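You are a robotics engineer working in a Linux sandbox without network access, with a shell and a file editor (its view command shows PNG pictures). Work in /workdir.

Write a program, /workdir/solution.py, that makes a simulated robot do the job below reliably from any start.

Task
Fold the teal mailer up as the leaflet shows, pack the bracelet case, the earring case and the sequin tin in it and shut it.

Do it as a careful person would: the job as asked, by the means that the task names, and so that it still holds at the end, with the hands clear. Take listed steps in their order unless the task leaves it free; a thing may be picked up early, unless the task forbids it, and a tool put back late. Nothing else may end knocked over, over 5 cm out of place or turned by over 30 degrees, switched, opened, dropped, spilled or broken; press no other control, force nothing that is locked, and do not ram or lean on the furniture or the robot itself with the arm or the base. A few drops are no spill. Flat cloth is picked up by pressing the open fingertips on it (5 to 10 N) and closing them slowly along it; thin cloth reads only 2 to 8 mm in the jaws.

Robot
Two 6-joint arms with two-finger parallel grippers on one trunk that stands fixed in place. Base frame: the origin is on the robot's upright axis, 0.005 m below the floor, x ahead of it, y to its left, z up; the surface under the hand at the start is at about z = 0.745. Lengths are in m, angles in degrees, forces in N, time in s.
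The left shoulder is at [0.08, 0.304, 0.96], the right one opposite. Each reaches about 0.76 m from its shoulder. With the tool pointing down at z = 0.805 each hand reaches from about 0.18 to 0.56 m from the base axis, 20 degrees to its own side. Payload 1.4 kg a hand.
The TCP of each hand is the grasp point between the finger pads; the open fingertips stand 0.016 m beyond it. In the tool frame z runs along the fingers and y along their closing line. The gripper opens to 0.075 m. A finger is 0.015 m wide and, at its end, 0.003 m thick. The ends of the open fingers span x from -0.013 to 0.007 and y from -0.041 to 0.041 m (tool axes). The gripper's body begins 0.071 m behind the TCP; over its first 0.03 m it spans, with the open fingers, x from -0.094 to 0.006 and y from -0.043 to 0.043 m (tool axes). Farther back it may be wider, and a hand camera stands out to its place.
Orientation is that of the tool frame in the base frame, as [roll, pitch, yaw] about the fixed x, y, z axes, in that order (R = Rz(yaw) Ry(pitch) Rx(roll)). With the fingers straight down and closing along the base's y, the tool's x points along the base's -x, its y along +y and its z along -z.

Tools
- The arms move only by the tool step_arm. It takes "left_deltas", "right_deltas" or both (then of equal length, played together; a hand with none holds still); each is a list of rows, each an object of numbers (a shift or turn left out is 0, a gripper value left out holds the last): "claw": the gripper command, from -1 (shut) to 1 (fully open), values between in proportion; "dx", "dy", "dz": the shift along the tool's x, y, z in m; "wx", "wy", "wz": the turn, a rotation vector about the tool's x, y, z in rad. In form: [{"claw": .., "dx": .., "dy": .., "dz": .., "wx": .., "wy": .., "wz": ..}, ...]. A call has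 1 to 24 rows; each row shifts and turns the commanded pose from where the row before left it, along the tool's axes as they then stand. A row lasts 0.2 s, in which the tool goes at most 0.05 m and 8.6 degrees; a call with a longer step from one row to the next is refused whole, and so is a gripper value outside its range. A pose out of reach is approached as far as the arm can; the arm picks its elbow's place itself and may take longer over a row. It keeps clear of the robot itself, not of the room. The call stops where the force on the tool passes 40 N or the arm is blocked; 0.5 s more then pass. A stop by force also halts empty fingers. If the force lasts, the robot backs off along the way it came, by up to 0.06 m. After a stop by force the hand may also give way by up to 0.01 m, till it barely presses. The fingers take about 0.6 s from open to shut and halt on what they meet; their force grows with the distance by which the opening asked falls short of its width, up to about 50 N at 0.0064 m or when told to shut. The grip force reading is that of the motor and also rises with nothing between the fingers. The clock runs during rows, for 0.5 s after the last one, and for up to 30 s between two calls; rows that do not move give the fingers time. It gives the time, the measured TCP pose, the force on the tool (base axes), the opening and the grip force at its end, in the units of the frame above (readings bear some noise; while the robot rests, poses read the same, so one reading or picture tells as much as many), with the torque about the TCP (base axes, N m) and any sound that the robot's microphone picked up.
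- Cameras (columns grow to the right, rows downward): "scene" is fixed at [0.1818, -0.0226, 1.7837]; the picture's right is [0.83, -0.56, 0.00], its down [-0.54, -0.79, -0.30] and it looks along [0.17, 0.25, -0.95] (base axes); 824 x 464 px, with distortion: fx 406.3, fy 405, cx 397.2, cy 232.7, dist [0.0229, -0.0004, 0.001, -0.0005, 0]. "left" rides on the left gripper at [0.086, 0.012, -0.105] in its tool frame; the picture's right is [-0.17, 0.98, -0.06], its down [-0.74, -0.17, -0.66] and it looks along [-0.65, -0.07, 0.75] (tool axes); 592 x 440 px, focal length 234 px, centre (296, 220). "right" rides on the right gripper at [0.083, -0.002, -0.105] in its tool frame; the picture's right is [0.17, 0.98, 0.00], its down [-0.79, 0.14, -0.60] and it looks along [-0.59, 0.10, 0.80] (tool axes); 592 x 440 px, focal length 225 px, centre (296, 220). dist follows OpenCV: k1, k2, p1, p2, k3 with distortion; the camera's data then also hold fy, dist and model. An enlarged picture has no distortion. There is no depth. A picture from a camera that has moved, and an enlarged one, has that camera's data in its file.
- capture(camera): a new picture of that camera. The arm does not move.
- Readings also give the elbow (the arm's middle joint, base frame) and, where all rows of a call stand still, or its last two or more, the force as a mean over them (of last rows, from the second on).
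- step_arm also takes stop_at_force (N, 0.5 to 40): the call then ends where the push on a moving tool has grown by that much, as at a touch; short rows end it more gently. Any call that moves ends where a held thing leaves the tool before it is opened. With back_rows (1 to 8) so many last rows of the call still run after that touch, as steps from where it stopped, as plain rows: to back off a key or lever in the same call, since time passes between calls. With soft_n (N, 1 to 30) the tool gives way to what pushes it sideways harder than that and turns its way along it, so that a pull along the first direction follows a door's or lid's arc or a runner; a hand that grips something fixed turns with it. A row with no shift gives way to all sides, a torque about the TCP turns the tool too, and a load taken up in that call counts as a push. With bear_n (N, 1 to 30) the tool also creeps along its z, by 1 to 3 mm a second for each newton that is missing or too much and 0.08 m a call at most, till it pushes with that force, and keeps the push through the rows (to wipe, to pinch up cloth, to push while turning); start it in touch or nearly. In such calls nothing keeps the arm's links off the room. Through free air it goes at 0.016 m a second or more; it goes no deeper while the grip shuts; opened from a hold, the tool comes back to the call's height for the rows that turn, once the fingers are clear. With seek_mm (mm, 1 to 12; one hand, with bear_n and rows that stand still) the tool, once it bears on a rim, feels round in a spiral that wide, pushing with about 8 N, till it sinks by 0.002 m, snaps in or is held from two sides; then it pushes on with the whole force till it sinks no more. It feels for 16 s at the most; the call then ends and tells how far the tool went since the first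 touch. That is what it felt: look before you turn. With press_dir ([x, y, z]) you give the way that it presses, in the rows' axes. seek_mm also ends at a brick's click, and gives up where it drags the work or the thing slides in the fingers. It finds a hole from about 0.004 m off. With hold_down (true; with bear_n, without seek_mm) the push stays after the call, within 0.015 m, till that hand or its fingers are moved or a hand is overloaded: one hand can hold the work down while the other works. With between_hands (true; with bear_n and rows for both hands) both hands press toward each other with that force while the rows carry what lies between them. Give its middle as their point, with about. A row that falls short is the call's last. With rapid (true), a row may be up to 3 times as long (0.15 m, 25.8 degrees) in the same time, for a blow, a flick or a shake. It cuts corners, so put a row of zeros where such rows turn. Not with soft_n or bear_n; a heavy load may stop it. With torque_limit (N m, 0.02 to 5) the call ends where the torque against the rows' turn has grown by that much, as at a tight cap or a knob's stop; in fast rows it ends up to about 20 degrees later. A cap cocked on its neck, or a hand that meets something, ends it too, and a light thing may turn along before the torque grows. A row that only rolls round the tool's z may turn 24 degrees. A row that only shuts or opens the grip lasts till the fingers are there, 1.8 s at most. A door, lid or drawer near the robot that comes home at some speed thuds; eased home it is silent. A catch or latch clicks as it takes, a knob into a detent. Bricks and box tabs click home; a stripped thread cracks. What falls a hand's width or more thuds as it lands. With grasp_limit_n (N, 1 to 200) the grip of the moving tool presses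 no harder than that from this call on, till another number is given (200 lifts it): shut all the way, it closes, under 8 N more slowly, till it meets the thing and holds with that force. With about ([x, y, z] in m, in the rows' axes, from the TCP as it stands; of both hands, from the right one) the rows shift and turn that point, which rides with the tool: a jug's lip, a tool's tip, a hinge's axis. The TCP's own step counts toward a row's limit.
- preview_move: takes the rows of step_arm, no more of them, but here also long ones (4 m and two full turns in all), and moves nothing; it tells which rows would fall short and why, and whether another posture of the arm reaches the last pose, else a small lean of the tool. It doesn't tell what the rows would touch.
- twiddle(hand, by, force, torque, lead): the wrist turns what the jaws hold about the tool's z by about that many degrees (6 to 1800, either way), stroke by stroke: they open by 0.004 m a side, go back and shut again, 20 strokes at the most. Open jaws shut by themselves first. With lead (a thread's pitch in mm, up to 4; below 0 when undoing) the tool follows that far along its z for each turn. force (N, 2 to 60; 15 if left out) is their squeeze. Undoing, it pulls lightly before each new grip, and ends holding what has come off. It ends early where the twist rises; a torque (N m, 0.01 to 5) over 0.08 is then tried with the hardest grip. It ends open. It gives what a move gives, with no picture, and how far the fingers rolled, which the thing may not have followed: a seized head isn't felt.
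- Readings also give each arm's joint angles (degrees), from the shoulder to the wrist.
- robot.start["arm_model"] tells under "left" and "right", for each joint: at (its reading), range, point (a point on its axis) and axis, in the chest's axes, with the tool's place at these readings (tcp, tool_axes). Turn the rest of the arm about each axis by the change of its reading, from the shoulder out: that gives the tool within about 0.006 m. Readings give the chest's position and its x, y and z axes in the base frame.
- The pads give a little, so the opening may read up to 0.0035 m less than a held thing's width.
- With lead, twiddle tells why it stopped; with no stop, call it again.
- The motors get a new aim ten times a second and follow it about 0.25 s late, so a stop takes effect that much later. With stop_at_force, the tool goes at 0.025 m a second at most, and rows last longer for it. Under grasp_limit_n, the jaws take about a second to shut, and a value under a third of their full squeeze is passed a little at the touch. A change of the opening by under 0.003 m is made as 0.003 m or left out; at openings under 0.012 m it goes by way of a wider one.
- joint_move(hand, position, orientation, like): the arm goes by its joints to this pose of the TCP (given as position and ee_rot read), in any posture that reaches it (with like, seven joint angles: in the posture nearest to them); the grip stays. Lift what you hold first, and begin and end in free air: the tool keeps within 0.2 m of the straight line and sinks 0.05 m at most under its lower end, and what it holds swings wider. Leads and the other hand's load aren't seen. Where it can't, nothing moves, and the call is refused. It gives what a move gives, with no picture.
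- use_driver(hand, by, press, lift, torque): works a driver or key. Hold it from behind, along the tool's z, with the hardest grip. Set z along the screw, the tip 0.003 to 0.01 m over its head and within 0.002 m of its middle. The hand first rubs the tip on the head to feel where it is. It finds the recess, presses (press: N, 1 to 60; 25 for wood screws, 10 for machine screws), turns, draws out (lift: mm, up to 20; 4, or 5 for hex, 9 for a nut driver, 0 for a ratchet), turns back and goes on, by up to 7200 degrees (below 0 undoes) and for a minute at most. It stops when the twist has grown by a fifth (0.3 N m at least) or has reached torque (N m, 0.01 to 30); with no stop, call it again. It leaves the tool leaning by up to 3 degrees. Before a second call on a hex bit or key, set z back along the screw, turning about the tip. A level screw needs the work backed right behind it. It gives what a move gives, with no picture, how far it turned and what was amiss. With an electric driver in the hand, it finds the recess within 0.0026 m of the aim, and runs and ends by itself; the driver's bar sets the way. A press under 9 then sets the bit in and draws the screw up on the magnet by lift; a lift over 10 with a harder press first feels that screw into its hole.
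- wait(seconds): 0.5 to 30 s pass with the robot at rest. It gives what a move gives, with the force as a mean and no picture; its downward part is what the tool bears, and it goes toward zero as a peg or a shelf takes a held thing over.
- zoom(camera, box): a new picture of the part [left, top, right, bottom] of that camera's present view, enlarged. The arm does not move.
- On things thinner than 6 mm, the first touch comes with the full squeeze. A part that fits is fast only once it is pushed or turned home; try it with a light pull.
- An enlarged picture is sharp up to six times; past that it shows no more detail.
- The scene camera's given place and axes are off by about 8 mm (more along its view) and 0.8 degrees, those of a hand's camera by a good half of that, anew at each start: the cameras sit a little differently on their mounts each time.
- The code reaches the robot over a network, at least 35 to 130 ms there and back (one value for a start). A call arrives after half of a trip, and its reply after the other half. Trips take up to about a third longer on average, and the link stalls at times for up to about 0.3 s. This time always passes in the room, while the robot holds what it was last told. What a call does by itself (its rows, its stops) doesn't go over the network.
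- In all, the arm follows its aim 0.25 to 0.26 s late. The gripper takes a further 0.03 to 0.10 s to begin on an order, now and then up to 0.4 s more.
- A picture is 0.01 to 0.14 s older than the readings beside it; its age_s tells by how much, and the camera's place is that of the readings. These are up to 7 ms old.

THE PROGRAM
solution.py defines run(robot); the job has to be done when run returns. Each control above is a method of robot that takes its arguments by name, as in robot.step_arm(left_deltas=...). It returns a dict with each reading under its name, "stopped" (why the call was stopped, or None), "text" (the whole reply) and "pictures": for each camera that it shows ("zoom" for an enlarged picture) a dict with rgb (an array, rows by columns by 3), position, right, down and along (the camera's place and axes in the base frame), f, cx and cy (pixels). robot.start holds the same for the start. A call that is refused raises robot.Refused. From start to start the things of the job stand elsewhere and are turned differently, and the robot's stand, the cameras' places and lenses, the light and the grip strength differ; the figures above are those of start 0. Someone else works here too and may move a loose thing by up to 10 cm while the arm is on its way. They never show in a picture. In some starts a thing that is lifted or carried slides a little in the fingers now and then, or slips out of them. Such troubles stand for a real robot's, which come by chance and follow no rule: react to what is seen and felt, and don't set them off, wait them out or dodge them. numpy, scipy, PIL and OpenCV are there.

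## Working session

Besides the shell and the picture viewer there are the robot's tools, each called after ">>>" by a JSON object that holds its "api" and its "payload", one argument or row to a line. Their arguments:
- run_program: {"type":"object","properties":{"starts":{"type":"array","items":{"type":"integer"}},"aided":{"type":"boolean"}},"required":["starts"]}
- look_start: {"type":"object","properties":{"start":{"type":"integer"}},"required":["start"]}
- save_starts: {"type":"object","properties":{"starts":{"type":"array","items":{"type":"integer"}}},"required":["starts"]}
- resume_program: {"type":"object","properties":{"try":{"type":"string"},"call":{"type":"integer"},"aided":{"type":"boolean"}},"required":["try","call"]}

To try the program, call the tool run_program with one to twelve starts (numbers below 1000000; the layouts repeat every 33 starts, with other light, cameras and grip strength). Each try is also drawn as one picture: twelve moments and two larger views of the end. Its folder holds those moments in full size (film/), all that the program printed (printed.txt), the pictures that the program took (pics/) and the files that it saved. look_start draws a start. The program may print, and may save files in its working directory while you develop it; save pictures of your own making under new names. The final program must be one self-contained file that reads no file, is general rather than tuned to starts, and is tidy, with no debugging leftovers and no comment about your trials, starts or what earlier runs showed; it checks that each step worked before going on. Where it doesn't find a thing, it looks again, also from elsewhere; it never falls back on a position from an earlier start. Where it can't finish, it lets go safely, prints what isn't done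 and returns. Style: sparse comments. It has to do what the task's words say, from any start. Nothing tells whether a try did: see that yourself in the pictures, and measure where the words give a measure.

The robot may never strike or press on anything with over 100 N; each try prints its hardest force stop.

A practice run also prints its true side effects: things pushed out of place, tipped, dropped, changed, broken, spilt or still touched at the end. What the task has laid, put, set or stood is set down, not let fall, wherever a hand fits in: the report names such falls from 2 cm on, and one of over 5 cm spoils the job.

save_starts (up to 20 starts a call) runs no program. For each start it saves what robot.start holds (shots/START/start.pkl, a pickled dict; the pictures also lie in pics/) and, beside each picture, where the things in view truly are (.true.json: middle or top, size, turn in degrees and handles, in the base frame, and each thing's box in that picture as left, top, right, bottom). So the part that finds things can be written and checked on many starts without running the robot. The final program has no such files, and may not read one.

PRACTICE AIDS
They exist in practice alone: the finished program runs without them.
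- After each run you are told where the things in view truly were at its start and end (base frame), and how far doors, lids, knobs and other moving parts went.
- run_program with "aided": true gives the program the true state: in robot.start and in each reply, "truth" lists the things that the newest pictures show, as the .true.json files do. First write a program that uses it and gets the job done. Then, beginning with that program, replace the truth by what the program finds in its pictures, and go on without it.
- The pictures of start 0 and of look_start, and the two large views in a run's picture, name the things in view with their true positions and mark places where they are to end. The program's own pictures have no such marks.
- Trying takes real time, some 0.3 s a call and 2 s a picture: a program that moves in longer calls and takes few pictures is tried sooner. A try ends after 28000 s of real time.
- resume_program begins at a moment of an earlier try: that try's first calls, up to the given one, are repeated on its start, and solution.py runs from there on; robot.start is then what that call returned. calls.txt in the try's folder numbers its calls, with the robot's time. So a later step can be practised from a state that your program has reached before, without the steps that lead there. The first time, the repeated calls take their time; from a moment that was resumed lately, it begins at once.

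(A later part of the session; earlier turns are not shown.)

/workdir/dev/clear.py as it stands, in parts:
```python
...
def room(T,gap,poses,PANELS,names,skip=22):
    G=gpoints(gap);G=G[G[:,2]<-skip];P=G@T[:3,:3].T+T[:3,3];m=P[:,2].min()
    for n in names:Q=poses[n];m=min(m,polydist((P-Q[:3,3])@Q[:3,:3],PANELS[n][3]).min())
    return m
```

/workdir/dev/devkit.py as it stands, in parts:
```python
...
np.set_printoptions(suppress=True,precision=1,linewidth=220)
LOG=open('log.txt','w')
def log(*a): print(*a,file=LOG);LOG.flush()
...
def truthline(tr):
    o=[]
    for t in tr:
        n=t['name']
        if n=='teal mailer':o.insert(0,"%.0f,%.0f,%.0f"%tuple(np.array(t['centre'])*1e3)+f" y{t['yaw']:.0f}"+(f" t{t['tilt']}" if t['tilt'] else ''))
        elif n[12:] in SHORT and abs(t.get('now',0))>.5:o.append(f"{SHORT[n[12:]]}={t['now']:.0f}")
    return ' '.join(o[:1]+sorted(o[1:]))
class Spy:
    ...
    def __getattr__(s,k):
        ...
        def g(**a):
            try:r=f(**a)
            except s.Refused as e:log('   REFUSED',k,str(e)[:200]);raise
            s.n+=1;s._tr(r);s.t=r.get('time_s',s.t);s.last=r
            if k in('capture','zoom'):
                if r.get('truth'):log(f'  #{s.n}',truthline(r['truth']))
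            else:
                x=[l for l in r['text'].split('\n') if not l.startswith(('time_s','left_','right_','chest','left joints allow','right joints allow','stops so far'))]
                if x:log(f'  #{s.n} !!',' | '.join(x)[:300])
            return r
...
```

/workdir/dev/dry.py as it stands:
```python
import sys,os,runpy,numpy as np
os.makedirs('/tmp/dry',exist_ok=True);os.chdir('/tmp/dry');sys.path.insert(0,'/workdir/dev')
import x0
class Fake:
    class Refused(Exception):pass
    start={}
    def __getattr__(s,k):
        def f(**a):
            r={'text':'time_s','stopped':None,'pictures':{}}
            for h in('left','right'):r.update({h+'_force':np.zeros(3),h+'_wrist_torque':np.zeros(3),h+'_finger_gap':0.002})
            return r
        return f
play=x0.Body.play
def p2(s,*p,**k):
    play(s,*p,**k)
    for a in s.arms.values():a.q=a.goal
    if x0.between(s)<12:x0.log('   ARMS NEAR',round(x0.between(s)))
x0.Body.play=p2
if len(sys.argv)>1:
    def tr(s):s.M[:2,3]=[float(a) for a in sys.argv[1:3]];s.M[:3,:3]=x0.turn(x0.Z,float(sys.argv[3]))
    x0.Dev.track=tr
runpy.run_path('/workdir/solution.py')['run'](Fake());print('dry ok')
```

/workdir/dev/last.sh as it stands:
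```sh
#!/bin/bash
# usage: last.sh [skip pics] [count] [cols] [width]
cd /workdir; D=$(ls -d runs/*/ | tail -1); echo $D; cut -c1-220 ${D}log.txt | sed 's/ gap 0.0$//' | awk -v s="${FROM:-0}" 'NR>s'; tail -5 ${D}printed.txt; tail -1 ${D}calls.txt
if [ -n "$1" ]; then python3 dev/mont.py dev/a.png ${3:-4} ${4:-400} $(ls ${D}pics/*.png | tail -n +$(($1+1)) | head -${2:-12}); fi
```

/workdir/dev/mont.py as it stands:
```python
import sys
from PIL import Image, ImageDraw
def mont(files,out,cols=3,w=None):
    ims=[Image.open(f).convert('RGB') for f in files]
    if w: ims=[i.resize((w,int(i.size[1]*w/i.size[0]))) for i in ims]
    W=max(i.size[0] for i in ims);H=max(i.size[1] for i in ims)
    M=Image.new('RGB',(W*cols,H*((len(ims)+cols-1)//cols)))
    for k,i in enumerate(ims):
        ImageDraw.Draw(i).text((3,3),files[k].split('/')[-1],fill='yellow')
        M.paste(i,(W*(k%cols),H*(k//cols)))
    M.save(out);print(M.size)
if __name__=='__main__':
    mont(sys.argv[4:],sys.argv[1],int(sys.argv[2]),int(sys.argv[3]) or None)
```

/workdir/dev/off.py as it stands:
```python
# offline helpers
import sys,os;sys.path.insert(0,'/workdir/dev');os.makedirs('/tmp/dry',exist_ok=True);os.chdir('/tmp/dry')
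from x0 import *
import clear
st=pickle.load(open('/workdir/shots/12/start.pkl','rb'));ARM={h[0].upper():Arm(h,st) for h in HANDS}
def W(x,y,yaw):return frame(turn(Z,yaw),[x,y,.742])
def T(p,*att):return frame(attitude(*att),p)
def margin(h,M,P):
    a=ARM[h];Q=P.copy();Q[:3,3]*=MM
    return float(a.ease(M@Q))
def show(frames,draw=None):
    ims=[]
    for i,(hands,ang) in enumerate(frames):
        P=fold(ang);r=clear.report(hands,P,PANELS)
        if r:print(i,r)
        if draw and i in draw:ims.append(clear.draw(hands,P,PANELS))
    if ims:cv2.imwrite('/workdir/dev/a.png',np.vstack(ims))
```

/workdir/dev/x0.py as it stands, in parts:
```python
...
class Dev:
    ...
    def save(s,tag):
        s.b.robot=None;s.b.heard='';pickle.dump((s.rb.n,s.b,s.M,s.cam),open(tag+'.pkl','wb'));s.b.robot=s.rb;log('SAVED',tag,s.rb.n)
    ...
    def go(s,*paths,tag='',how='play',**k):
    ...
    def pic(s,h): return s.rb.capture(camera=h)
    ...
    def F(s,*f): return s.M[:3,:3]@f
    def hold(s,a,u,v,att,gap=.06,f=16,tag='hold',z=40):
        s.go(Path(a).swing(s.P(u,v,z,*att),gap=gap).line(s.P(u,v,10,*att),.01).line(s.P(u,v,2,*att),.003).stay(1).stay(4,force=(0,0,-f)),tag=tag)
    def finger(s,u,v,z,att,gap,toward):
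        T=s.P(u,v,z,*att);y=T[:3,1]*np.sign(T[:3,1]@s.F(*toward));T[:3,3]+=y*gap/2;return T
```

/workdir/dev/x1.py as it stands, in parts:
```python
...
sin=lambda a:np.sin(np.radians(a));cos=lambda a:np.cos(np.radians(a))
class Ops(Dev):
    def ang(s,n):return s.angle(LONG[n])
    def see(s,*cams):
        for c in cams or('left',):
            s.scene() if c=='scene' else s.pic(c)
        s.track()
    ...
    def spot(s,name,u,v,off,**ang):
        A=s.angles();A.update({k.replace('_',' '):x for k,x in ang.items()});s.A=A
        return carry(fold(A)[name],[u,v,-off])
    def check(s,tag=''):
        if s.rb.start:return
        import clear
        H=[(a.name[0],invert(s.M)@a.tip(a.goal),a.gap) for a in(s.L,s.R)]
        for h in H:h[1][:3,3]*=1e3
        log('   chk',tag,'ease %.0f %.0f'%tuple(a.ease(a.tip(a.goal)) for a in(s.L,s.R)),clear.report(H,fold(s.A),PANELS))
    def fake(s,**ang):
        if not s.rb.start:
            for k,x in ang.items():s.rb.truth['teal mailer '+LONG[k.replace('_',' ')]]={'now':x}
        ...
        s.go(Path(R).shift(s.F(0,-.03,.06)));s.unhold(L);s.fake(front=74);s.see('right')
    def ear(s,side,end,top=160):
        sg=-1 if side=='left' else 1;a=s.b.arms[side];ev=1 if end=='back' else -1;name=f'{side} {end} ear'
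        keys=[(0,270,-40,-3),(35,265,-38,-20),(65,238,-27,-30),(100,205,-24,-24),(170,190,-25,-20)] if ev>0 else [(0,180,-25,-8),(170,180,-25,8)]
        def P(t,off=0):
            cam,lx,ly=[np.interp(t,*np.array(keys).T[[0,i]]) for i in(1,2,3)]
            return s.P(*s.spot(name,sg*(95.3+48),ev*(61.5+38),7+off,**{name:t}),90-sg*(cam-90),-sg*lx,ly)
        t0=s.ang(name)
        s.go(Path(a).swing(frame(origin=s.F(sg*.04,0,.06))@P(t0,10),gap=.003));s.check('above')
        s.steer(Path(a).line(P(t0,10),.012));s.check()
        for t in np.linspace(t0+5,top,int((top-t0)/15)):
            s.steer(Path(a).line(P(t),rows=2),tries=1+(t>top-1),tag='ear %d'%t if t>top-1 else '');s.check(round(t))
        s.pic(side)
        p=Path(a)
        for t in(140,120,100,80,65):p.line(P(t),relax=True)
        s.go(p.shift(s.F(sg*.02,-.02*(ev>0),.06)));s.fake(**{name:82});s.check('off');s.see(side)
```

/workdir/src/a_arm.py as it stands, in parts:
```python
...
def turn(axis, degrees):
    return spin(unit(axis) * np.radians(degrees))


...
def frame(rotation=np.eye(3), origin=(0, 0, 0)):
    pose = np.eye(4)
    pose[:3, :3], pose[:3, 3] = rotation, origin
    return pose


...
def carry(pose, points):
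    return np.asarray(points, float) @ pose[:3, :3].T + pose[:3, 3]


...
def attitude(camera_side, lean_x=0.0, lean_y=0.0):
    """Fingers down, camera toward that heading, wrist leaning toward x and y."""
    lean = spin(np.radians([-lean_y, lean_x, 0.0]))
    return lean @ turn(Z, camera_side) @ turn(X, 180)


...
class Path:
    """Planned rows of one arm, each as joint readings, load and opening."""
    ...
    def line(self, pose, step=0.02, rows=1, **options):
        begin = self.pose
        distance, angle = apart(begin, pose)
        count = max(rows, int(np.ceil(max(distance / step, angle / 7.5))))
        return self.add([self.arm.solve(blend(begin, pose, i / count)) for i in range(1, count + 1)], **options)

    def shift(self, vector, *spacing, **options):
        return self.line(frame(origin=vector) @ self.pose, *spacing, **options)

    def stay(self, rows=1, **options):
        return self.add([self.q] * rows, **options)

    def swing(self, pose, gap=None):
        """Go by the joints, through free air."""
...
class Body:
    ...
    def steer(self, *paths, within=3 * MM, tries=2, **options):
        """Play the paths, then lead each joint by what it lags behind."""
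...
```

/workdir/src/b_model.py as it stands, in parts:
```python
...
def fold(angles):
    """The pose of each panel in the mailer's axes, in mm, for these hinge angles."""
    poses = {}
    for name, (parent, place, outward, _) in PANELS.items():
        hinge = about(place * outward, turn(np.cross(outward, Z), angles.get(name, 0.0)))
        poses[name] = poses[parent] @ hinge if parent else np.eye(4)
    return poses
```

```bash
cd /workdir && python3 - <<'EOF'
s=open('dev/devkit.py').read()
s=s.replace("LOG=open('log.txt','w')","LOG=open('log.txt','w');TRACE=open('trace.txt','w')")
s=s.replace("s.last=r\n","s.last=r\n            if r.get('truth'):print(f'#{s.n}',truthline(r['truth']),file=TRACE,flush=True)\n")
open('dev/devkit.py','w').write(s)
EOF
N=$(ls runs/040_start12/pics/*.png | wc -l); python3 dev/mont.py dev/a.png 4 400 $(ls runs/040_start12/pics/*.png | tail -4) $(ls runs/040_start12/film/*.png | tail -4)
```

```text
(1600, 594)
```

View /workdir/dev/a.png

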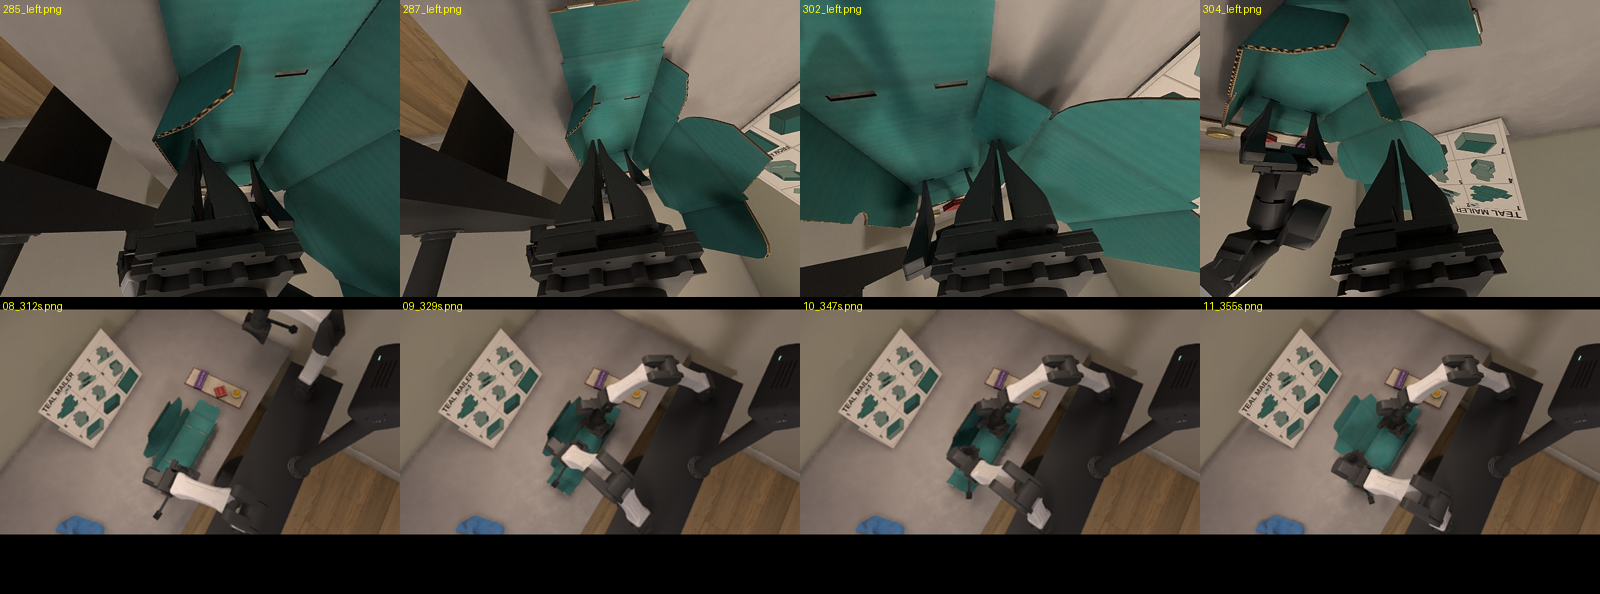

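```bash
cd /workdir
cd dev && cat > f4.py <<'EOF'
from off import *
M=W(.39,.11,-90)
for t in(-8,20,45,70,100,130,160):
    o=[]
    for cam in(180,210,240,270,300):
      for lx in(-45,-35,-25):
        for ly in(10,0,-12,-24,-34):
            P=fold({'back':76,'front':76,'left front ear':90,'lid':5,'left back ear':t});Tt=T(carry(P['left back ear'],[-95.3-48,61.5+18,-7]),cam,lx,ly)
            e=margin('L',M,Tt)
            if e>12:
                r=clear.room(Tt,.003,P,PANELS,['left wing','lid'])
                if r>8:o.append((round(np.hypot(lx,ly)),cam,lx,ly,round(r),round(clear.room(Tt,.003,P,PANELS,['left back ear'],30)),round(clear.room(Tt,.003,P,PANELS,['left front ear','front']))))
    print(t,[sorted(x for x in o if x[1]==c)[0][1:] for c in(180,210,240,270,300) if any(x[1]==c for x in o)])
EOF
python3 f4.py
```

```text
-8 [(180, -25, -34, 13, 11, 23), (240, -35, 10, 11, 11, 26), (270, -35, 0, 14, 10, 27), (300, -25, 0, 13, 2, 26)]
20 [(180, -25, -24, 24, 12, 31), (210, -25, -34, 12, 13, 26), (240, -45, 0, 9, 15, 27), (270, -35, 0, 12, 8, 32), (300, -25, -12, 14, 8, 34)]
45 [(180, -25, -12, 22, 10, 34), (210, -25, -24, 12, 12, 38), (240, -25, -34, 10, 14, 27), (270, -35, -24, 11, 16, 33), (300, -25, -12, 16, 8, 39)]
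70 [(180, -25, 0, 16, 9, 30), (210, -25, -24, 26, 13, 26), (240, -25, -34, 19, 15, 24), (270, -25, -34, 19, 17, 23), (300, -25, -12, 8, 8, 39)]
100 [(180, -25, 0, 20, 11, 22), (210, -25, -24, 32, 14, 7), (240, -25, -34, 25, 17, 1), (270, -25, -34, 20, 19, 6), (300, -35, -24, 16, 19, 18)]
130 [(180, -25, 0, 13, 9, 21), (210, -25, -24, 24, 15, 10), (240, -25, -34, 18, 18, 8), (270, -25, -34, 10, 18, 8), (300, -25, -34, 10, 22, 3)]
160 [(180, -25, -12, 12, 13, 24), (210, -25, -34, 25, 20, 20)]
```

```bash
cd /workdir && python3 - <<'EOF'
s=open('dev/x1.py').read()
i=s.index("    def ear(s")
s=s[:i]+'''    def ear(s,side,end,top=163):
        sg=-1 if side=='left' else 1;a=s.b.arms[side];ev=1 if end=='back' else -1;name=f'{side} {end} ear';w=s.ang(end)
        keys=[(0,270,-40,0),(35,270,-39,-18),(65,240,-28,-33),(100,205,-25,-24),(170,185,-25,-20)] if ev>0 else [(0,270,-35,-20),(100,270,-35,-22),(170,270,-35,-5)]
        def P(t,off=0):
            cam,lx,ly=[np.interp(t,*np.array(keys).T[[0,i]]) for i in(1,2,3)]
            return s.P(*s.spot(name,sg*(95.3+45),ev*(61.5+17),6+off,**{name:t,end:w-np.interp(t,[100,160],[0,8])}),90-sg*(cam-90),-sg*lx,ly)
        t0=s.ang(name)
        s.go(Path(a).swing(frame(origin=s.F(sg*.05,0,.08))@P(t0,16),gap=.003));s.check('above')
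        s.steer(Path(a).line(P(t0,16),.012));s.check()
        for t in np.linspace(t0+5,top,int((top-t0)/15)):
            s.steer(Path(a).line(P(t),rows=2),tries=1+(t>top-1),tag='ear %d'%t if t>top-1 else '');s.check(round(t))
        s.pic(side)
        p=Path(a)
        for t in(140,120,100,80,65):p.line(P(t),relax=True)
        s.go(p.shift(s.F(sg*.04,-.03*(ev>0),.08)));s.fake(**{name:82});s.check('off');s.see(side)
'''
open('dev/x1.py','w').write(s)
EOF
cat > solution.py <<'EOF'
import sys;sys.path.insert(0,'/workdir/dev')
from x1 import *
def run(robot):
    d=Ops(robot,'040_start12/moved.pkl');L,R,F=d.L,d.R,d.F
    d.fake(front=74,tuck=17,left_inner=32,right_inner=11,back=70,lid=5)
    d.go(Path(L).swing(d.P(-170,-50,150,270,-25,0)))
    d.go(Path(R).swing(d.P(95,-3,150,0,28,0),gap=.064))
    d.hold(R,76,-3,(0,28,0),.064,22,z=60)
    d.ear('left','back');d.save('ear1')
    d.ear('left','front');d.save('ear2')
EOF
python3 dev/dry.py 2>&1 | tail -3; grep -v "ease [0-9][0-9] [0-9][0-9] $" /tmp/dry/log.txt
```

```text
dry ok
#228 hold r at76,-3,2 err0,0,0 F0,0,0 g 2.0 None
   chk above ease 7 63 
   chk  ease 28 63 l-left back ear 3@h33x8
   chk 5 ease 37 63 l-left back ear 1@h20x-0
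   chk 23 ease 47 63 l-left back ear 1@h20x-4
   chk 40 ease 48 63 l-left back ear 0@h20x-4
   chk 58 ease 41 63 l-left back ear 0@h20x-19
   chk 75 ease 36 63 l-left back ear 1@h22x-22
   chk 93 ease 38 63 l-left back ear 0@h20x-19
#240 ear 163 l at-54,53,24 err0,0,0 F0,0,0 g 2.0 None
   chk 163 ease 49 63 hands 17
SAVED ear1 243
   chk  ease 3 63 l-left front ear 0@h25x-24
   chk 5 ease 22 63 l-left front ear 0@h20x-8
   chk 23 ease 33 63 l-left front ear 1@h20x-12
   chk 40 ease 35 63 l-left front ear 1@h20x-15
   chk 58 ease 36 63 l-left front ear 1@h14x-15
#255 ear 163 l at-54,-51,23 err0,0,0 F0,0,0 g 2.0 None
SAVED ear2 258
```

```bash
cd /workdir && python3 - <<'EOF'
s=open('dev/x1.py').read()
s=s.replace("P(t0,16)","P(t0,22-6*ev)")
s+='''    def sideP(s,side,t1,phi,lean,gap,r=46,V=-15,off=0):
        sg=-1 if side=='left' else 1;h2=np.interp(phi,[30,45,130,180],[0,13,62,90])
        p=s.spot(side+' inner',sg*(168+r),V,off+np.interp(t1+phi,[90,180],[4.5,1.5]),**{side+' outer':t1,side+' top':h2,side+' inner':phi-h2})
        if gap is None:gap=(sg*(sg*100.5-p[0]))/cos(lean)*MM
        return s.finger(*p,(turn(Y,sg*lean)@attitude(270,0,-12),),gap,(sg,0,0)),gap
    def side1(s,side):
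        a=s.b.arms[side];sg=-1 if side=='left' else 1;f0=s.ang(side+' inner')+s.ang(side+' top')
        P,_=s.sideP(side,0,f0,38,.003,off=12)
        s.go(Path(a).swing(frame(origin=s.F(sg*.03,0,.06))@P,gap=.003));s.steer(Path(a).line(frame(origin=s.F(sg*.018,0,0))@P,.012),within=.0015);s.check()
        for t1,phi,lean,off in((3,f0,38,11),(10,f0,38,9),(20,f0+4,38,5),(30,41,38,1),(40,46,38,0),(50,51,36,0),(60,56,33,0),(70,60,28,0),(80,65,20,0),(87,70,12,0)):
            s.steer(Path(a).line(s.sideP(side,t1,phi,lean,.003,off=off)[0],rows=2),tries=1);s.check((t1,phi))
        s.steer(Path(a).stay(),tag='raised');s.pic(side)
        p=Path(a)
        for g in np.linspace(.003,.072,9)[1:]:p.line(s.sideP(side,89,72,12,g)[0],gap=g)
        s.steer(p,tag='open');s.check('open');s.pic(side)
        for t1,phi,lean,g in((90,82,13,.071),(90,93,14,.068),(90,104,14,None)):
            P,g=s.sideP(side,t1,phi,lean,g);s.steer(Path(a).line(P,rows=3,gap=g),tries=1);s.check((t1,phi))
        s.pic(side)
    def side2(s,side):
        a=s.b.arms[side]
        for phi in(115,126,137,148,159,170):
            P,g=s.sideP(side,90,phi,(175-phi)/5,None);s.steer(Path(a).line(P,rows=3,gap=g),tries=1,tag='phi %d'%phi,grasp_limit_n=30);s.check(phi)
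        s.pic(side)
        s.steer(Path(a).line(s.sideP(side,90,180,0,None)[0],rows=3,gap=0).stay(3),tries=1,tag='shut');s.pic(side)
        s.go(Path(a).stay(4,gap=.04,relax=True),grasp_limit_n=200);s.pic(side)
'''
open('dev/x1.py','w').write(s)
EOF
cat >> solution.py <<'EOF'
    d.side1('left');d.save('side1');d.side2('left');d.save('side2')
EOF
python3 dev/dry.py 2>&1 | tail -3; sed -n '/SAVED ear2/,$p' /tmp/dry/log.txt | grep -v "ease [0-9][0-9] [0-9][0-9] $"
```

```text
dry ok
SAVED ear2 258
   chk (3, 32) ease 48 63 l-left inner 2@h23x7
#271 raised l at-59,-15,89 err0,0,0 F0,0,0 g 2.0 None
#273 open l at-89,-15,79 err0,0,0 F0,0,0 g 2.0 None
   chk (90, 104) ease 52 63 l-left front ear 2@h17x7
SAVED side1 278
#279 phi 115 l at-75,-15,44 err0,0,0 F0,0,0 g 2.0 None
   chk 115 ease 52 63 l-left front ear 2@h20x-0
#280 phi 126 l at-77,-15,37 err0,0,0 F0,0,0 g 2.0 None
   chk 126 ease 52 63 l-left front ear 0@h20x-0
#281 phi 137 l at-80,-15,30 err0,0,0 F0,0,0 g 2.0 None
   chk 137 ease 53 63 l-left front ear 1@h20x-0
#282 phi 148 l at-83,-15,25 err0,0,0 F0,0,0 g 2.0 None
   chk 148 ease 53 63 l-left front ear 2@h40x4
#283 phi 159 l at-87,-15,21 err0,0,0 F0,0,0 g 2.0 None
   chk 159 ease 53 63 l-left front ear 0@h40x4 l-left outer 4@h44x8 l-left top 4@h44x8
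#284 phi 170 l at-91,-15,18 err0,0,0 F0,0,0 g 2.0 None
   chk 170 ease 53 63 l-left front ear 1@h48x8 l-left outer 3@h48x8 l-left top 3@h48x8
#286 shut l at-95,-15,17 err0,0,0 F0,0,0 g 2.0 None
SAVED side2 289
```

>>> {"api": "resume_program", "payload": {
  "try": "040_start12",
  "call": 225,
  "aided": true
}}

```text
start 12: the program crashed; ended at 342 s after 20 calls; force stops 0; side effects: mailer is still touched; picture: runs/041_start12/film.png
truly, at the start (base frame, m): teal mailer middle [0.4, 0.095, 0.742], turned -98.0 degrees; bracelet case middle [0.498, -0.207, 0.758], turned 96.0 degrees; teal mailer inside top [0.404, 0.094, 0.744], turned -98.0 degrees; earring case middle [0.388, -0.193, 0.758], turned 134.0 degrees; sequin tin middle [0.317, -0.218, 0.758], turned -92.0 degrees; teal mailer front wall middle [0.308, 0.107, 0.742], turned to 0.0 degrees (shut 90.0, open 0.0); teal mailer left front ear middle [0.326, 0.228, 0.742], turned to -0.0 degrees (shut 90.0, open 0.0); teal mailer right front ear middle [0.293, -0.014, 0.742], turned to -0.0 degrees (shut 90.0, open 0.0); teal mailer left outer wall middle [0.418, 0.223, 0.742], turned to 0.0 degrees (shut 90.0, open 0.0); teal mailer right outer wall middle [0.383, -0.034, 0.742], turned to 0.0 degrees (shut 90.0, open 0.0); teal mailer back wall middle [0.492, 0.082, 0.742], turned to -0.0 degrees (shut 90.0, open 0.0); teal mailer left wall top middle [0.422, 0.258, 0.742], turned to 0.0 degrees (shut 90.0, open 0.0); teal mailer right wall top middle [0.378, -0.069, 0.742], turned to 0.0 degrees (shut 90.0, open 0.0); teal mailer right inner wall middle [0.373, -0.103, 0.742], turned to 0.0 degrees (shut 90.0, open 0.0); order board middle [0.418, -0.208, 0.745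], turned -89.0 degrees; teal mailer left inner wall middle [0.427, 0.292, 0.742], turned to 0.0 degrees (shut 90.0, open 0.0)
truly, at the end (base frame, m): teal mailer middle [0.404, 0.113, 0.742], turned -91.0 degrees; bracelet case middle [0.498, -0.207, 0.758], turned 96.0 degrees; teal mailer inside top [0.408, 0.113, 0.744], turned -91.0 degrees; earring case middle [0.388, -0.193, 0.758], turned 134.0 degrees; sequin tin middle [0.317, -0.218, 0.758], turned -92.0 degrees; teal mailer right outer wall middle [0.402, -0.017, 0.742], turned to 0.3 degrees (shut 90.0, open 0.0); teal mailer left front ear middle [0.335, 0.236, 0.771], turned to -0.9 degrees (shut 90.0, open 0.0); teal mailer right front ear middle [0.332, -0.008, 0.771], turned to -0.9 degrees (shut 90.0, open 0.0); teal mailer right wall top middle [0.402, -0.052, 0.743], turned to 0.2 degrees (shut 90.0, open 0.0); teal mailer right back ear middle [0.479, -0.01, 0.768], turned to -0.9 degrees (shut 90.0, open 0.0); teal mailer left inner wall middle [0.406, 0.308, 0.759], turned to 31.7 degrees (shut 90.0, open 0.0); teal mailer right inner wall middle [0.402, -0.085, 0.749], turned to 11.0 degrees (shut 90.0, open 0.0); teal mailer front wall middle [0.334, 0.114, 0.772], turned to 74.1 degrees (shut 90.0, open 0.0); teal mailer left wall top middle [0.406, 0.278, 0.742], turned to 0.6 degrees (shut 90.0, open 0.0); teal mailer back wall middle [0.481, 0.112, 0.77], turned to 60.8 degrees (shut 90.0, open 0.0); teal mailer left outer wall middle [0.405, 0.243, 0.742], turned to -0.0 degrees (shut 90.0, open 0.0)
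truly, parts that move: teal mailer front wall turns from 90 (shut) to 0 (open) degrees: 0 at the start, 0 to 138.6 on the way, 74.1 at the end; teal mailer left front ear turns from 90 (shut) to 0 (open) degrees: -0 at the start, -7.3 to -0 on the way, -0.9 at the end; teal mailer right front ear turns from 90 (shut) to 0 (open) degrees: -0 at the start, -7.3 to -0 on the way, -0.9 at the end; teal mailer left outer wall turns from 90 (shut) to 0 (open) degrees: 0 at the start, 0 to 0.1 on the way, -0 at the end; teal mailer right outer wall turns from 90 (shut) to 0 (open) degrees: 0 at the start, 0 to 0.4 on the way, 0.3 at the end; teal mailer back wall turns from 90 (shut) to 0 (open) degrees: -0 at the start, -0 to 79 on the way, 60.8 at the end; teal mailer left wall top turns from 90 (shut) to 0 (open) degrees: 0 at the start, 0 to 0.7 on the way, 0.6 at the end; teal mailer right wall top turns from 90 (shut) to 0 (open) degrees: 0 at the start, 0 to 0.2 on the way, 0.2 at the end
Traceback (most recent call last):
  File "solution.py", line 10, in run
    d.ear('left','front');d.save('ear2')
    ~~~~~^^^^^^^^^^^^^^^^
  File "/workdir/dev/x1.py", line 139, in ear
    s.steer(Path(a).line(P(t0,22-6*ev),.012));s.check()
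    ~~~~~~~^^^^^^^^^^^^^^^^^^^^^^^^^^^^^^^^^^
  File "/workdir/dev/x0.py", line 55, in steer
    def steer(s,*paths,**k):s.go(*paths,how='steer',**k)
                            ~~~~^^^^^^^^^^^^^^^^^^^^^^^^
  File "/workdir/dev/x0.py", line 57, in go
    try:getattr(s.b,how)(*paths,**k)
        ~~~~~~~~~~~~~~~~^^^^^^^^^^^^
  File "a_arm", line 315, in steer
  File "a_arm", line 309, in play
x0.Trouble: an arm fell short
```

```bash
cd /workdir && dev/last.sh; D=$(ls -d runs/*/ | tail -1); sed -E 's/ (Rbe|Rfe|Ri|L|T|Lw|Rw)=-?[0-9]+//g; s/,742//' ${D}trace.txt | uniq -f1
```

```text
runs/041_start12/
#228 hold r at76,-3,2 err5,-5,-3 F0,3,25 g 64.0 0.0
#240 ear 163 l at-54,53,24 err-1,-1,0 F-1,-4,1 g 2.8 0.1
  #241 404,113,742 y-91 B=61 F=74 L=3 Lbe=159 Lt=1 Lw=1 Rbe=-1 Rfe=-1 Ri=11
  #243 404,113,742 y-91 B=61 F=74 Lbe=81 Lfe=-1 Li=32 Lt=1 Rbe=-1 Rfe=-1 Ri=11
SAVED ear1 243
  #245 !! left hand out of reach, approached as far as the arm can: row 6 (row 6: the arm would meet the robot's body; short by 0.006 m and 0.0 degrees)
TROUBLE an arm fell short
    try:getattr(s.b,how)(*paths,**k)
        ~~~~~~~~~~~~~~~~^^^^^^^^^^^^
  File "a_arm", line 315, in steer
  File "a_arm", line 309, in play
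x0.Trouble: an arm fell short
245 342.3 s step_arm
#226 404,113 y-90 B=70 F=74 Lbe=-1 Lfe=-1 Li=32 Lt=1
#227 404,113 y-90 Lfe=-1 Li=32 Lt=1
#228 404,113 y-90 B=70 F=74 Lfe=-1 Li=32
#229 404,113 y-90 B=70 F=74 Lbe=-1 Li=32 Lt=1
#230 404,113 y-90 F=74 Lbe=-1 Li=32 Lt=1
#231 404,113 y-91 F=74 Lbe=11 Li=32 Lt=1
#232 404,113 y-91 F=74 Lbe=28 Li=32 Lt=1
#233 404,113 y-91 B=74 Lbe=42 Li=32 Lt=1
#234 404,113 y-91 B=78 Lbe=57 Lfe=-1 Li=32 Lt=1
#235 404,113 y-91 B=79 Lbe=75 Lfe=-1 Li=32 Lt=1
#236 404,113 y-91 B=79 Lbe=97 Lfe=-1 Li=32 Lt=1
#237 404,113 y-91 B=79 Lbe=113 Lfe=-1 Li=32 Lt=1
#238 404,113 y-91 B=68 F=74 Lbe=122 Lfe=-1 Lt=1
#239 404,113 y-91 B=64 F=74 Lbe=142 Lt=1
#240 404,113 y-91 B=61 F=74 Lbe=159 Lt=1
#242 404,113 y-91 B=61 F=74 Lbe=81 Lfe=-1 Li=32 Lt=1
#244 404,113 y-91 B=61 F=74 Lfe=-1 Li=32 Lt=1
```

```bash
cd /workdir && python3 - <<'EOF'
s=open('dev/x1.py').read()
s=s.replace("[(0,270,-35,-20),(100,270,-35,-22),(170,270,-35,-5)]","[(0,180,-28,-22),(90,180,-32,0),(170,180,-26,14)]").replace("22-6*ev","18-2*ev")
open('dev/x1.py','w').write(s)
EOF
cat > dev/tr.sh <<'EOF'
#!/bin/bash
# usage: tr.sh 'names|to|drop'
cd /workdir; D=$(ls -d runs/*/ | tail -1); sed -E "s/ ($1)=-?[0-9]+//g; s/,742//" ${D}trace.txt | uniq -f1
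EOF
chmod +x dev/tr.sh
cat > solution.py <<'EOF'
import sys;sys.path.insert(0,'/workdir/dev')
from x1 import *
def run(robot):
    d=Ops(robot,'041_start12/ear1.pkl');L,R,F=d.L,d.R,d.F
    d.fake(front=74,tuck=17,left_inner=32,right_inner=11,back=61,lid=5,left_back_ear=81)
    d.ear('left','front');d.save('ear2')
    d.side1('left');d.save('side1');d.side2('left');d.save('side2')
EOF
python3 dev/dry.py 2>&1 | tail -3; sed '/SAVED ear2/,$d' /tmp/dry/log.txt | grep -v "ease [0-9][0-9] [0-9][0-9] $"
```

```text
dry ok
   chk  ease 9 63 
   chk 5 ease 16 63 l-left front ear 0@h20x-0
   chk 23 ease 24 63 l-left front ear 0@h25x-24
   chk 40 ease 28 63 l-left front ear 0@h25x-24
   chk 58 ease 28 63 l-left front ear 1@h30x-30
   chk 75 ease 29 63 l-left front ear 0@h22x-22
   chk 93 ease 30 63 l-left front ear 0@h22x-22
   chk 110 ease 33 63 l-left front ear 0@h22x-22
   chk 128 ease 35 63 l-left front ear 2@h22x-22
#255 ear 163 l at-54,-51,23 err0,0,0 F0,0,0 g 2.0 None
```

>>> {"api": "resume_program", "payload": {
  "try": "041_start12",
  "call": 243,
  "aided": true
}}

```text
start 12: the program ran to its end; ended at 391 s after 48 calls; force stops 0; side effects: mailer is still touched; picture: runs/042_start12/film.png
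truly, at the start (base frame, m): teal mailer middle [0.4, 0.095, 0.742], turned -98.0 degrees; bracelet case middle [0.498, -0.207, 0.758], turned 96.0 degrees; teal mailer inside top [0.404, 0.094, 0.744], turned -98.0 degrees; earring case middle [0.388, -0.193, 0.758], turned 134.0 degrees; sequin tin middle [0.317, -0.218, 0.758], turned -92.0 degrees; teal mailer front wall middle [0.308, 0.107, 0.742], turned to 0.0 degrees (shut 90.0, open 0.0); teal mailer left front ear middle [0.326, 0.228, 0.742], turned to -0.0 degrees (shut 90.0, open 0.0); teal mailer right front ear middle [0.293, -0.014, 0.742], turned to -0.0 degrees (shut 90.0, open 0.0); teal mailer left outer wall middle [0.418, 0.223, 0.742], turned to 0.0 degrees (shut 90.0, open 0.0); teal mailer right outer wall middle [0.383, -0.034, 0.742], turned to 0.0 degrees (shut 90.0, open 0.0); teal mailer back wall middle [0.492, 0.082, 0.742], turned to -0.0 degrees (shut 90.0, open 0.0); teal mailer left wall top middle [0.422, 0.258, 0.742], turned to 0.0 degrees (shut 90.0, open 0.0); teal mailer right wall top middle [0.378, -0.069, 0.742], turned to 0.0 degrees (shut 90.0, open 0.0); teal mailer right inner wall middle [0.373, -0.103, 0.742], turned to 0.0 degrees (shut 90.0, open 0.0); order board middle [0.418, -0.208, 0.745], turned -89.0 degrees; teal mailer left inner wall middle [0.427, 0.292, 0.742], turned to 0.0 degrees (shut 90.0, open 0.0)
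truly, at the end (base frame, m): teal mailer middle [0.404, 0.113, 0.742], turned -91.0 degrees; bracelet case middle [0.498, -0.207, 0.758], turned 96.0 degrees; teal mailer inside top [0.408, 0.113, 0.744], turned -91.0 degrees; sequin tin middle [0.317, -0.218, 0.758], turned -92.0 degrees; teal mailer left front ear middle [0.359, 0.214, 0.78], turned to 80.2 degrees (shut 90.0, open 0.0); teal mailer right outer wall middle [0.402, -0.017, 0.742], turned to 0.3 degrees (shut 90.0, open 0.0); teal mailer left outer wall middle [0.406, 0.243, 0.745], turned to 5.0 degrees (shut 90.0, open 0.0); teal mailer left back ear middle [0.458, 0.212, 0.782], turned to 81.0 degrees (shut 90.0, open 0.0); teal mailer left wall top middle [0.407, 0.278, 0.748], turned to -0.5 degrees (shut 90.0, open 0.0); teal mailer right wall top middle [0.402, -0.051, 0.742], turned to 0.2 degrees (shut 90.0, open 0.0); teal mailer right front ear middle [0.33, -0.008, 0.77], turned to -0.9 degrees (shut 90.0, open 0.0); teal mailer right back ear middle [0.479, -0.01, 0.768], turned to -0.9 degrees (shut 90.0, open 0.0); teal mailer left inner wall middle [0.407, 0.306, 0.767], turned to 32.9 degrees (shut 90.0, open 0.0); teal mailer front wall middle [0.332, 0.115, 0.771], turned to 69.9 degrees (shut 90.0, open 0.0); teal mailer right inner wall middle [0.401, -0.085, 0.749], turned to 10.9 degrees (shut 90.0, open 0.0); teal mailer back wall middle [0.481, 0.112, 0.77], turned to 60.8 degrees (shut 90.0, open 0.0)
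truly, parts that move: teal mailer front wall turns from 90 (shut) to 0 (open) degrees: 0 at the start, 0 to 92.6 on the way, 69.9 at the end; teal mailer left front ear turns from 90 (shut) to 0 (open) degrees: -0 at the start, -0.9 to 157.2 on the way, 80.2 at the end; teal mailer right front ear turns from 90 (shut) to 0 (open) degrees: -0 at the start, -0.9 to -0 on the way, -0.9 at the end; teal mailer left outer wall turns from 90 (shut) to 0 (open) degrees: 0 at the start, 0 to 17.9 on the way, 5 at the end; teal mailer right outer wall turns from 90 (shut) to 0 (open) degrees: 0 at the start, 0 to 0.4 on the way, 0.3 at the end; teal mailer back wall turns from 90 (shut) to 0 (open) degrees: -0 at the start, -0 to 79 on the way, 60.8 at the end; teal mailer left wall top turns from 90 (shut) to 0 (open) degrees: 0 at the start, -0.5 to 8 on the way, -0.5 at the end; teal mailer right wall top turns from 90 (shut) to 0 (open) degrees: 0 at the start, 0 to 0.2 on the way, 0.2 at the end
```

```bash
cd /workdir && dev/last.sh | grep -v '^  #[0-9]* [0-9]'; dev/tr.sh 'Rbe|Rfe|Ri|L|T|Lw|Rw'
```

```text
runs/042_start12/
#256 ear 163 l at-54,-51,23 err1,2,1 F-1,-1,1 g 2.8 0.1
SAVED ear2 259
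#273 raised l at-59,-15,89 err0,1,1 F-2,-1,1 g 2.8 0.0
#275 open l at-89,-15,79 err0,-2,-1 F1,1,-0 g 72.2 0.1
SAVED side1 280
#281 phi 115 l at-75,-15,44 err-0,1,-0 F-1,-1,0 g 51.4 0.2
#282 phi 126 l at-77,-15,37 err2,0,1 F-2,-3,2 g 47.4 0.2
#283 phi 137 l at-80,-15,30 err1,-0,-1 F-1,-2,1 g 41.6 0.2
#284 phi 148 l at-83,-15,25 err1,4,2 F-1,-4,1 g 33.6 0.1
#285 phi 159 l at-87,-15,21 err1,4,3 F-1,-0,1 g 28.4 0.0
#286 phi 170 l at-91,-15,18 err-1,0,-0 F-1,-3,2 g 18.4 0.1
#288 shut l at-95,-15,17 err-1,-1,-1 F-1,-2,2 g 2.2 30.8
SAVED side2 291
291 391.1 s capture
#244 404,113 y-91 B=61 F=74 Lfe=-1 Li=32 Lt=1
#247 404,113 y-91 B=61 F=80 Lfe=6 Li=32 Lt=1
#248 404,113 y-91 B=61 F=87 Lfe=13 Li=32 Lt=1
#249 404,113 y-91 F=92 Lbe=81 Lfe=29 Li=32 Lt=1
#250 404,113 y-91 F=93 Lbe=81 Lfe=55 Li=32 Lt=1
#251 404,113 y-91 F=92 Lbe=81 Lfe=77 Li=32 Lt=1
#252 404,113 y-91 F=91 Lbe=81 Lfe=96 Li=32 Lt=1
#253 404,113 y-91 F=91 Lbe=81 Lfe=113 Li=32 Lt=1
#254 404,113 y-91 B=61 F=84 Lbe=81 Lfe=132 Lt=1
#255 404,113 y-91 B=61 F=73 Lbe=81 Lfe=142 Lt=1
#256 404,113 y-91 B=61 F=70 Lbe=81 Lfe=157 Lt=1
#258 404,113 y-91 B=61 F=70 Lfe=80 Li=32 Lt=1
#260 404,113 y-91 B=61 F=70 Li=32 Lt=1
#261 404,113 y-91 B=61 F=70 Lfe=80 Li=32 Lt=1
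#264 404,113 y-91 B=61 F=70 Lfe=80 Li=37 Lo=4 Lt=2
#265 404,113 y-91 B=61 F=70 Lfe=80 Li=45 Lo=12 Lt=5
#266 404,113 y-91 B=61 F=70 Lfe=80 Li=55 Lo=18 Lt=8
#267 404,113 y-91 F=70 Lbe=81 Lfe=80 Li=37 Lo=5
#268 404,113 y-91 F=70 Lbe=81 Lfe=80 Li=33 Lo=5
#269 404,113 y-91 B=61 F=70 Lbe=81 Lfe=80 Li=33 Lo=5
#270 404,113 y-91 B=61 F=70 Lbe=81 Lfe=80 Lo=5
#279 404,113 y-91 B=61 F=70 Lbe=81 Lfe=85 Lo=5
#281 404,113 y-91 B=61 F=70 Lbe=81 Lfe=86 Lo=5
#282 404,113 y-91 B=61 F=70 Lbe=81 Lfe=87 Lo=5
#283 404,113 y-91 F=70 Lbe=81 Lfe=86 Li=33 Lo=5
#284 404,113 y-91 F=70 Lbe=81 Lfe=87 Li=33 Lo=5
#285 404,113 y-91 F=70 Lbe=81 Lfe=85 Li=33 Lo=5
#288 404,113 y-91 F=70 Lbe=81 Lfe=90 Li=33 Lo=5
#290 404,113 y-91 F=70 Lbe=81 Lfe=80 Li=33 Lo=5
```

```bash
cd /workdir
python3 - <<'EOF'
s=open('dev/x1.py').read()
i=s.index("    def side1(s");j=s.index("        s.steer(Path(a).stay(),tag='raised')")
s=s[:i]+'''    def side0(s,side,top=104,V=-10):
        a=s.b.arms[side];sg=-1 if side=='left' else 1;f0=s.ang(side+' inner')
        A=lambda lean:turn(Y,sg*lean)@attitude(270,0,-10)
        def P(t):return s.P(*s.spot(side+' outer',sg*(98.2+52),V,5+max(0,6*sin(62-t)),**{side+' outer':t,side+' inner':max(f0,64-t)}),A(np.interp(t,[40,90],[45,32])))
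        u0=168+65*cos(f0)+8
        s.go(Path(a).swing(s.P(sg*(u0+25),V,70,A(45)),gap=.003));s.steer(Path(a).line(s.P(sg*u0,V,7,A(45)),.012),within=.001,tries=3)
        for u in np.linspace(u0,156,5)[1:]:s.steer(Path(a).line(s.P(sg*u,V,4,A(45)),.008),tries=1,tag='plough')
        s.pic(side)
        for t in np.linspace(20,top,9):s.steer(Path(a).line(P(t),rows=2),tries=1+(t>90));s.check(round(t))
        s.pic(side);p=Path(a)
        for t in(85,65,45,35):p.line(P(t),relax=True)
        s.go(p);s.fake(**{side+' outer':50});s.see(side)
    def side1(s,side):
        a=s.b.arms[side];sg=-1 if side=='left' else 1;f0=s.ang(side+' inner')+s.ang(side+' top');t0=s.ang(side+' outer')
        s.steer(Path(a).line(s.sideP(side,t0,f0,35,.003,off=12)[0]))
        for k in np.linspace(.15,1,6):
            t1,phi=np.interp(k,[0,.7,1],[t0,84,90]),np.interp(k,[0,.7,1],[f0,58,72])
            s.steer(Path(a).line(s.sideP(side,t1,phi,35-23*k,.003)[0],rows=2),tries=1);s.check((t1,phi))
'''+s[j:]
s=s.replace("h2=np.interp(phi,[30,45,130,180],[0,13,62,90])","h2=np.interp(phi,[30,80,140,180],[0,11,66,90])")
open('dev/x1.py','w').write(s)
EOF
cat > solution.py <<'EOF'
import sys;sys.path.insert(0,'/workdir/dev')
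from x1 import *
def run(robot):
    d=Ops(robot,'042_start12/ear2.pkl');L,R,F=d.L,d.R,d.F
    d.fake(front=70,tuck=17,left_inner=32,right_inner=11,back=61,lid=5,left_back_ear=90,left_front_ear=90)
    d.side0('left');d.save('side0')
    d.side1('left');d.save('side1');d.side2('left');d.save('side2')
EOF
python3 dev/dry.py 2>&1 | tail -3; cat /tmp/dry/log.txt | grep -v "ease [0-9][0-9] [0-9][0-9] $" | grep -v '^#'
```

```text
dry ok
   chk 20 ease 42 63 l-left top 1@h20x7 l-left inner 0@h80x4
   chk 30 ease 42 63 l-left top 1@h20x3 l-left inner 0@h80x8
   chk 41 ease 42 63 l-left top 0@h20x7 l-left inner 0@h66x8
   chk 52 ease 45 63 l-left top 1@h14x-15 l-left inner 4@h55x8
   chk 62 ease 48 63 l-left top 0@h17x7 l-left inner 1@h20x7
SAVED side0 278
SAVED side1 293
   chk 159 ease 53 63 l-left outer 4@h44x8 l-left top 4@h44x8
   chk 170 ease 54 63 l-left outer 3@h48x8 l-left top 3@h48x8
SAVED side2 304
```

>>> {"api": "resume_program", "payload": {
  "try": "042_start12",
  "call": 259,
  "aided": true
}}

```text
start 12: the program ran to its end; ended at 407 s after 52 calls; force stops 2, the hardest at 55 N; side effects: mailer left side is still touched; mailer left inner is still touched; picture: runs/043_start12/film.png
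truly, at the start (base frame, m): teal mailer middle [0.4, 0.095, 0.742], turned -98.0 degrees; bracelet case middle [0.498, -0.207, 0.758], turned 96.0 degrees; teal mailer inside top [0.404, 0.094, 0.744], turned -98.0 degrees; earring case middle [0.388, -0.193, 0.758], turned 134.0 degrees; sequin tin middle [0.317, -0.218, 0.758], turned -92.0 degrees; teal mailer front wall middle [0.308, 0.107, 0.742], turned to 0.0 degrees (shut 90.0, open 0.0); teal mailer left front ear middle [0.326, 0.228, 0.742], turned to -0.0 degrees (shut 90.0, open 0.0); teal mailer right front ear middle [0.293, -0.014, 0.742], turned to -0.0 degrees (shut 90.0, open 0.0); teal mailer left outer wall middle [0.418, 0.223, 0.742], turned to 0.0 degrees (shut 90.0, open 0.0); teal mailer right outer wall middle [0.383, -0.034, 0.742], turned to 0.0 degrees (shut 90.0, open 0.0); teal mailer back wall middle [0.492, 0.082, 0.742], turned to -0.0 degrees (shut 90.0, open 0.0); teal mailer left wall top middle [0.422, 0.258, 0.742], turned to 0.0 degrees (shut 90.0, open 0.0); teal mailer right wall top middle [0.378, -0.069, 0.742], turned to 0.0 degrees (shut 90.0, open 0.0); teal mailer right inner wall middle [0.373, -0.103, 0.742], turned to 0.0 degrees (shut 90.0, open 0.0); order board middle [0.418, -0.208, 0.745], turned -89.0 degrees; teal mailer left inner wall middle [0.427, 0.292, 0.742], turned to 0.0 degrees (shut 90.0, open 0.0)
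truly, at the end (base frame, m): teal mailer middle [0.404, 0.094, 0.742], turned -90.0 degrees; bracelet case middle [0.498, -0.207, 0.758], turned 96.0 degrees; teal mailer inside top [0.408, 0.094, 0.744], turned -90.0 degrees; sequin tin middle [0.317, -0.218, 0.758], turned -92.0 degrees; teal mailer left inner wall middle [0.405, 0.162, 0.802], turned to 103.0 degrees (shut 90.0, open 0.0); teal mailer left wall top middle [0.405, 0.191, 0.809], turned to 4.4 degrees (shut 90.0, open 0.0); teal mailer left front ear middle [0.359, 0.189, 0.78], turned to 91.5 degrees (shut 90.0, open 0.0); teal mailer left outer wall middle [0.405, 0.192, 0.774], turned to 90.8 degrees (shut 90.0, open 0.0); teal mailer right outer wall middle [0.403, -0.036, 0.742], turned to 0.0 degrees (shut 90.0, open 0.0); teal mailer left back ear middle [0.456, 0.188, 0.781], turned to 91.2 degrees (shut 90.0, open 0.0); teal mailer right front ear middle [0.331, -0.027, 0.77], turned to -0.9 degrees (shut 90.0, open 0.0); teal mailer right back ear middle [0.479, -0.029, 0.769], turned to -0.9 degrees (shut 90.0, open 0.0); teal mailer right wall top middle [0.403, -0.07, 0.742], turned to 0.1 degrees (shut 90.0, open 0.0); teal mailer front wall middle [0.332, 0.095, 0.771], turned to 69.6 degrees (shut 90.0, open 0.0); teal mailer back wall middle [0.48, 0.094, 0.77], turned to 63.3 degrees (shut 90.0, open 0.0); teal mailer right inner wall middle [0.403, -0.104, 0.748], turned to 10.9 degrees (shut 90.0, open 0.0)
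truly, parts that move: teal mailer front wall turns from 90 (shut) to 0 (open) degrees: 0 at the start, 0 to 92.6 on the way, 69.6 at the end; teal mailer left front ear turns from 90 (shut) to 0 (open) degrees: -0 at the start, -0.9 to 157.2 on the way, 91.5 at the end; teal mailer right front ear turns from 90 (shut) to 0 (open) degrees: -0 at the start, -0.9 to -0 on the way, -0.9 at the end; teal mailer left outer wall turns from 90 (shut) to 0 (open) degrees: 0 at the start, 0 to 93.5 on the way, 90.8 at the end; teal mailer right outer wall turns from 90 (shut) to 0 (open) degrees: 0 at the start, 0 to 0.3 on the way, 0 at the end; teal mailer back wall turns from 90 (shut) to 0 (open) degrees: -0 at the start, -0 to 63.3 on the way, 63.3 at the end; teal mailer left wall top turns from 90 (shut) to 0 (open) degrees: 0 at the start, 0 to 11.4 on the way, 4.4 at the end; teal mailer right wall top turns from 90 (shut) to 0 (open) degrees: 0 at the start, 0 to 0.2 on the way, 0.1 at the end
```

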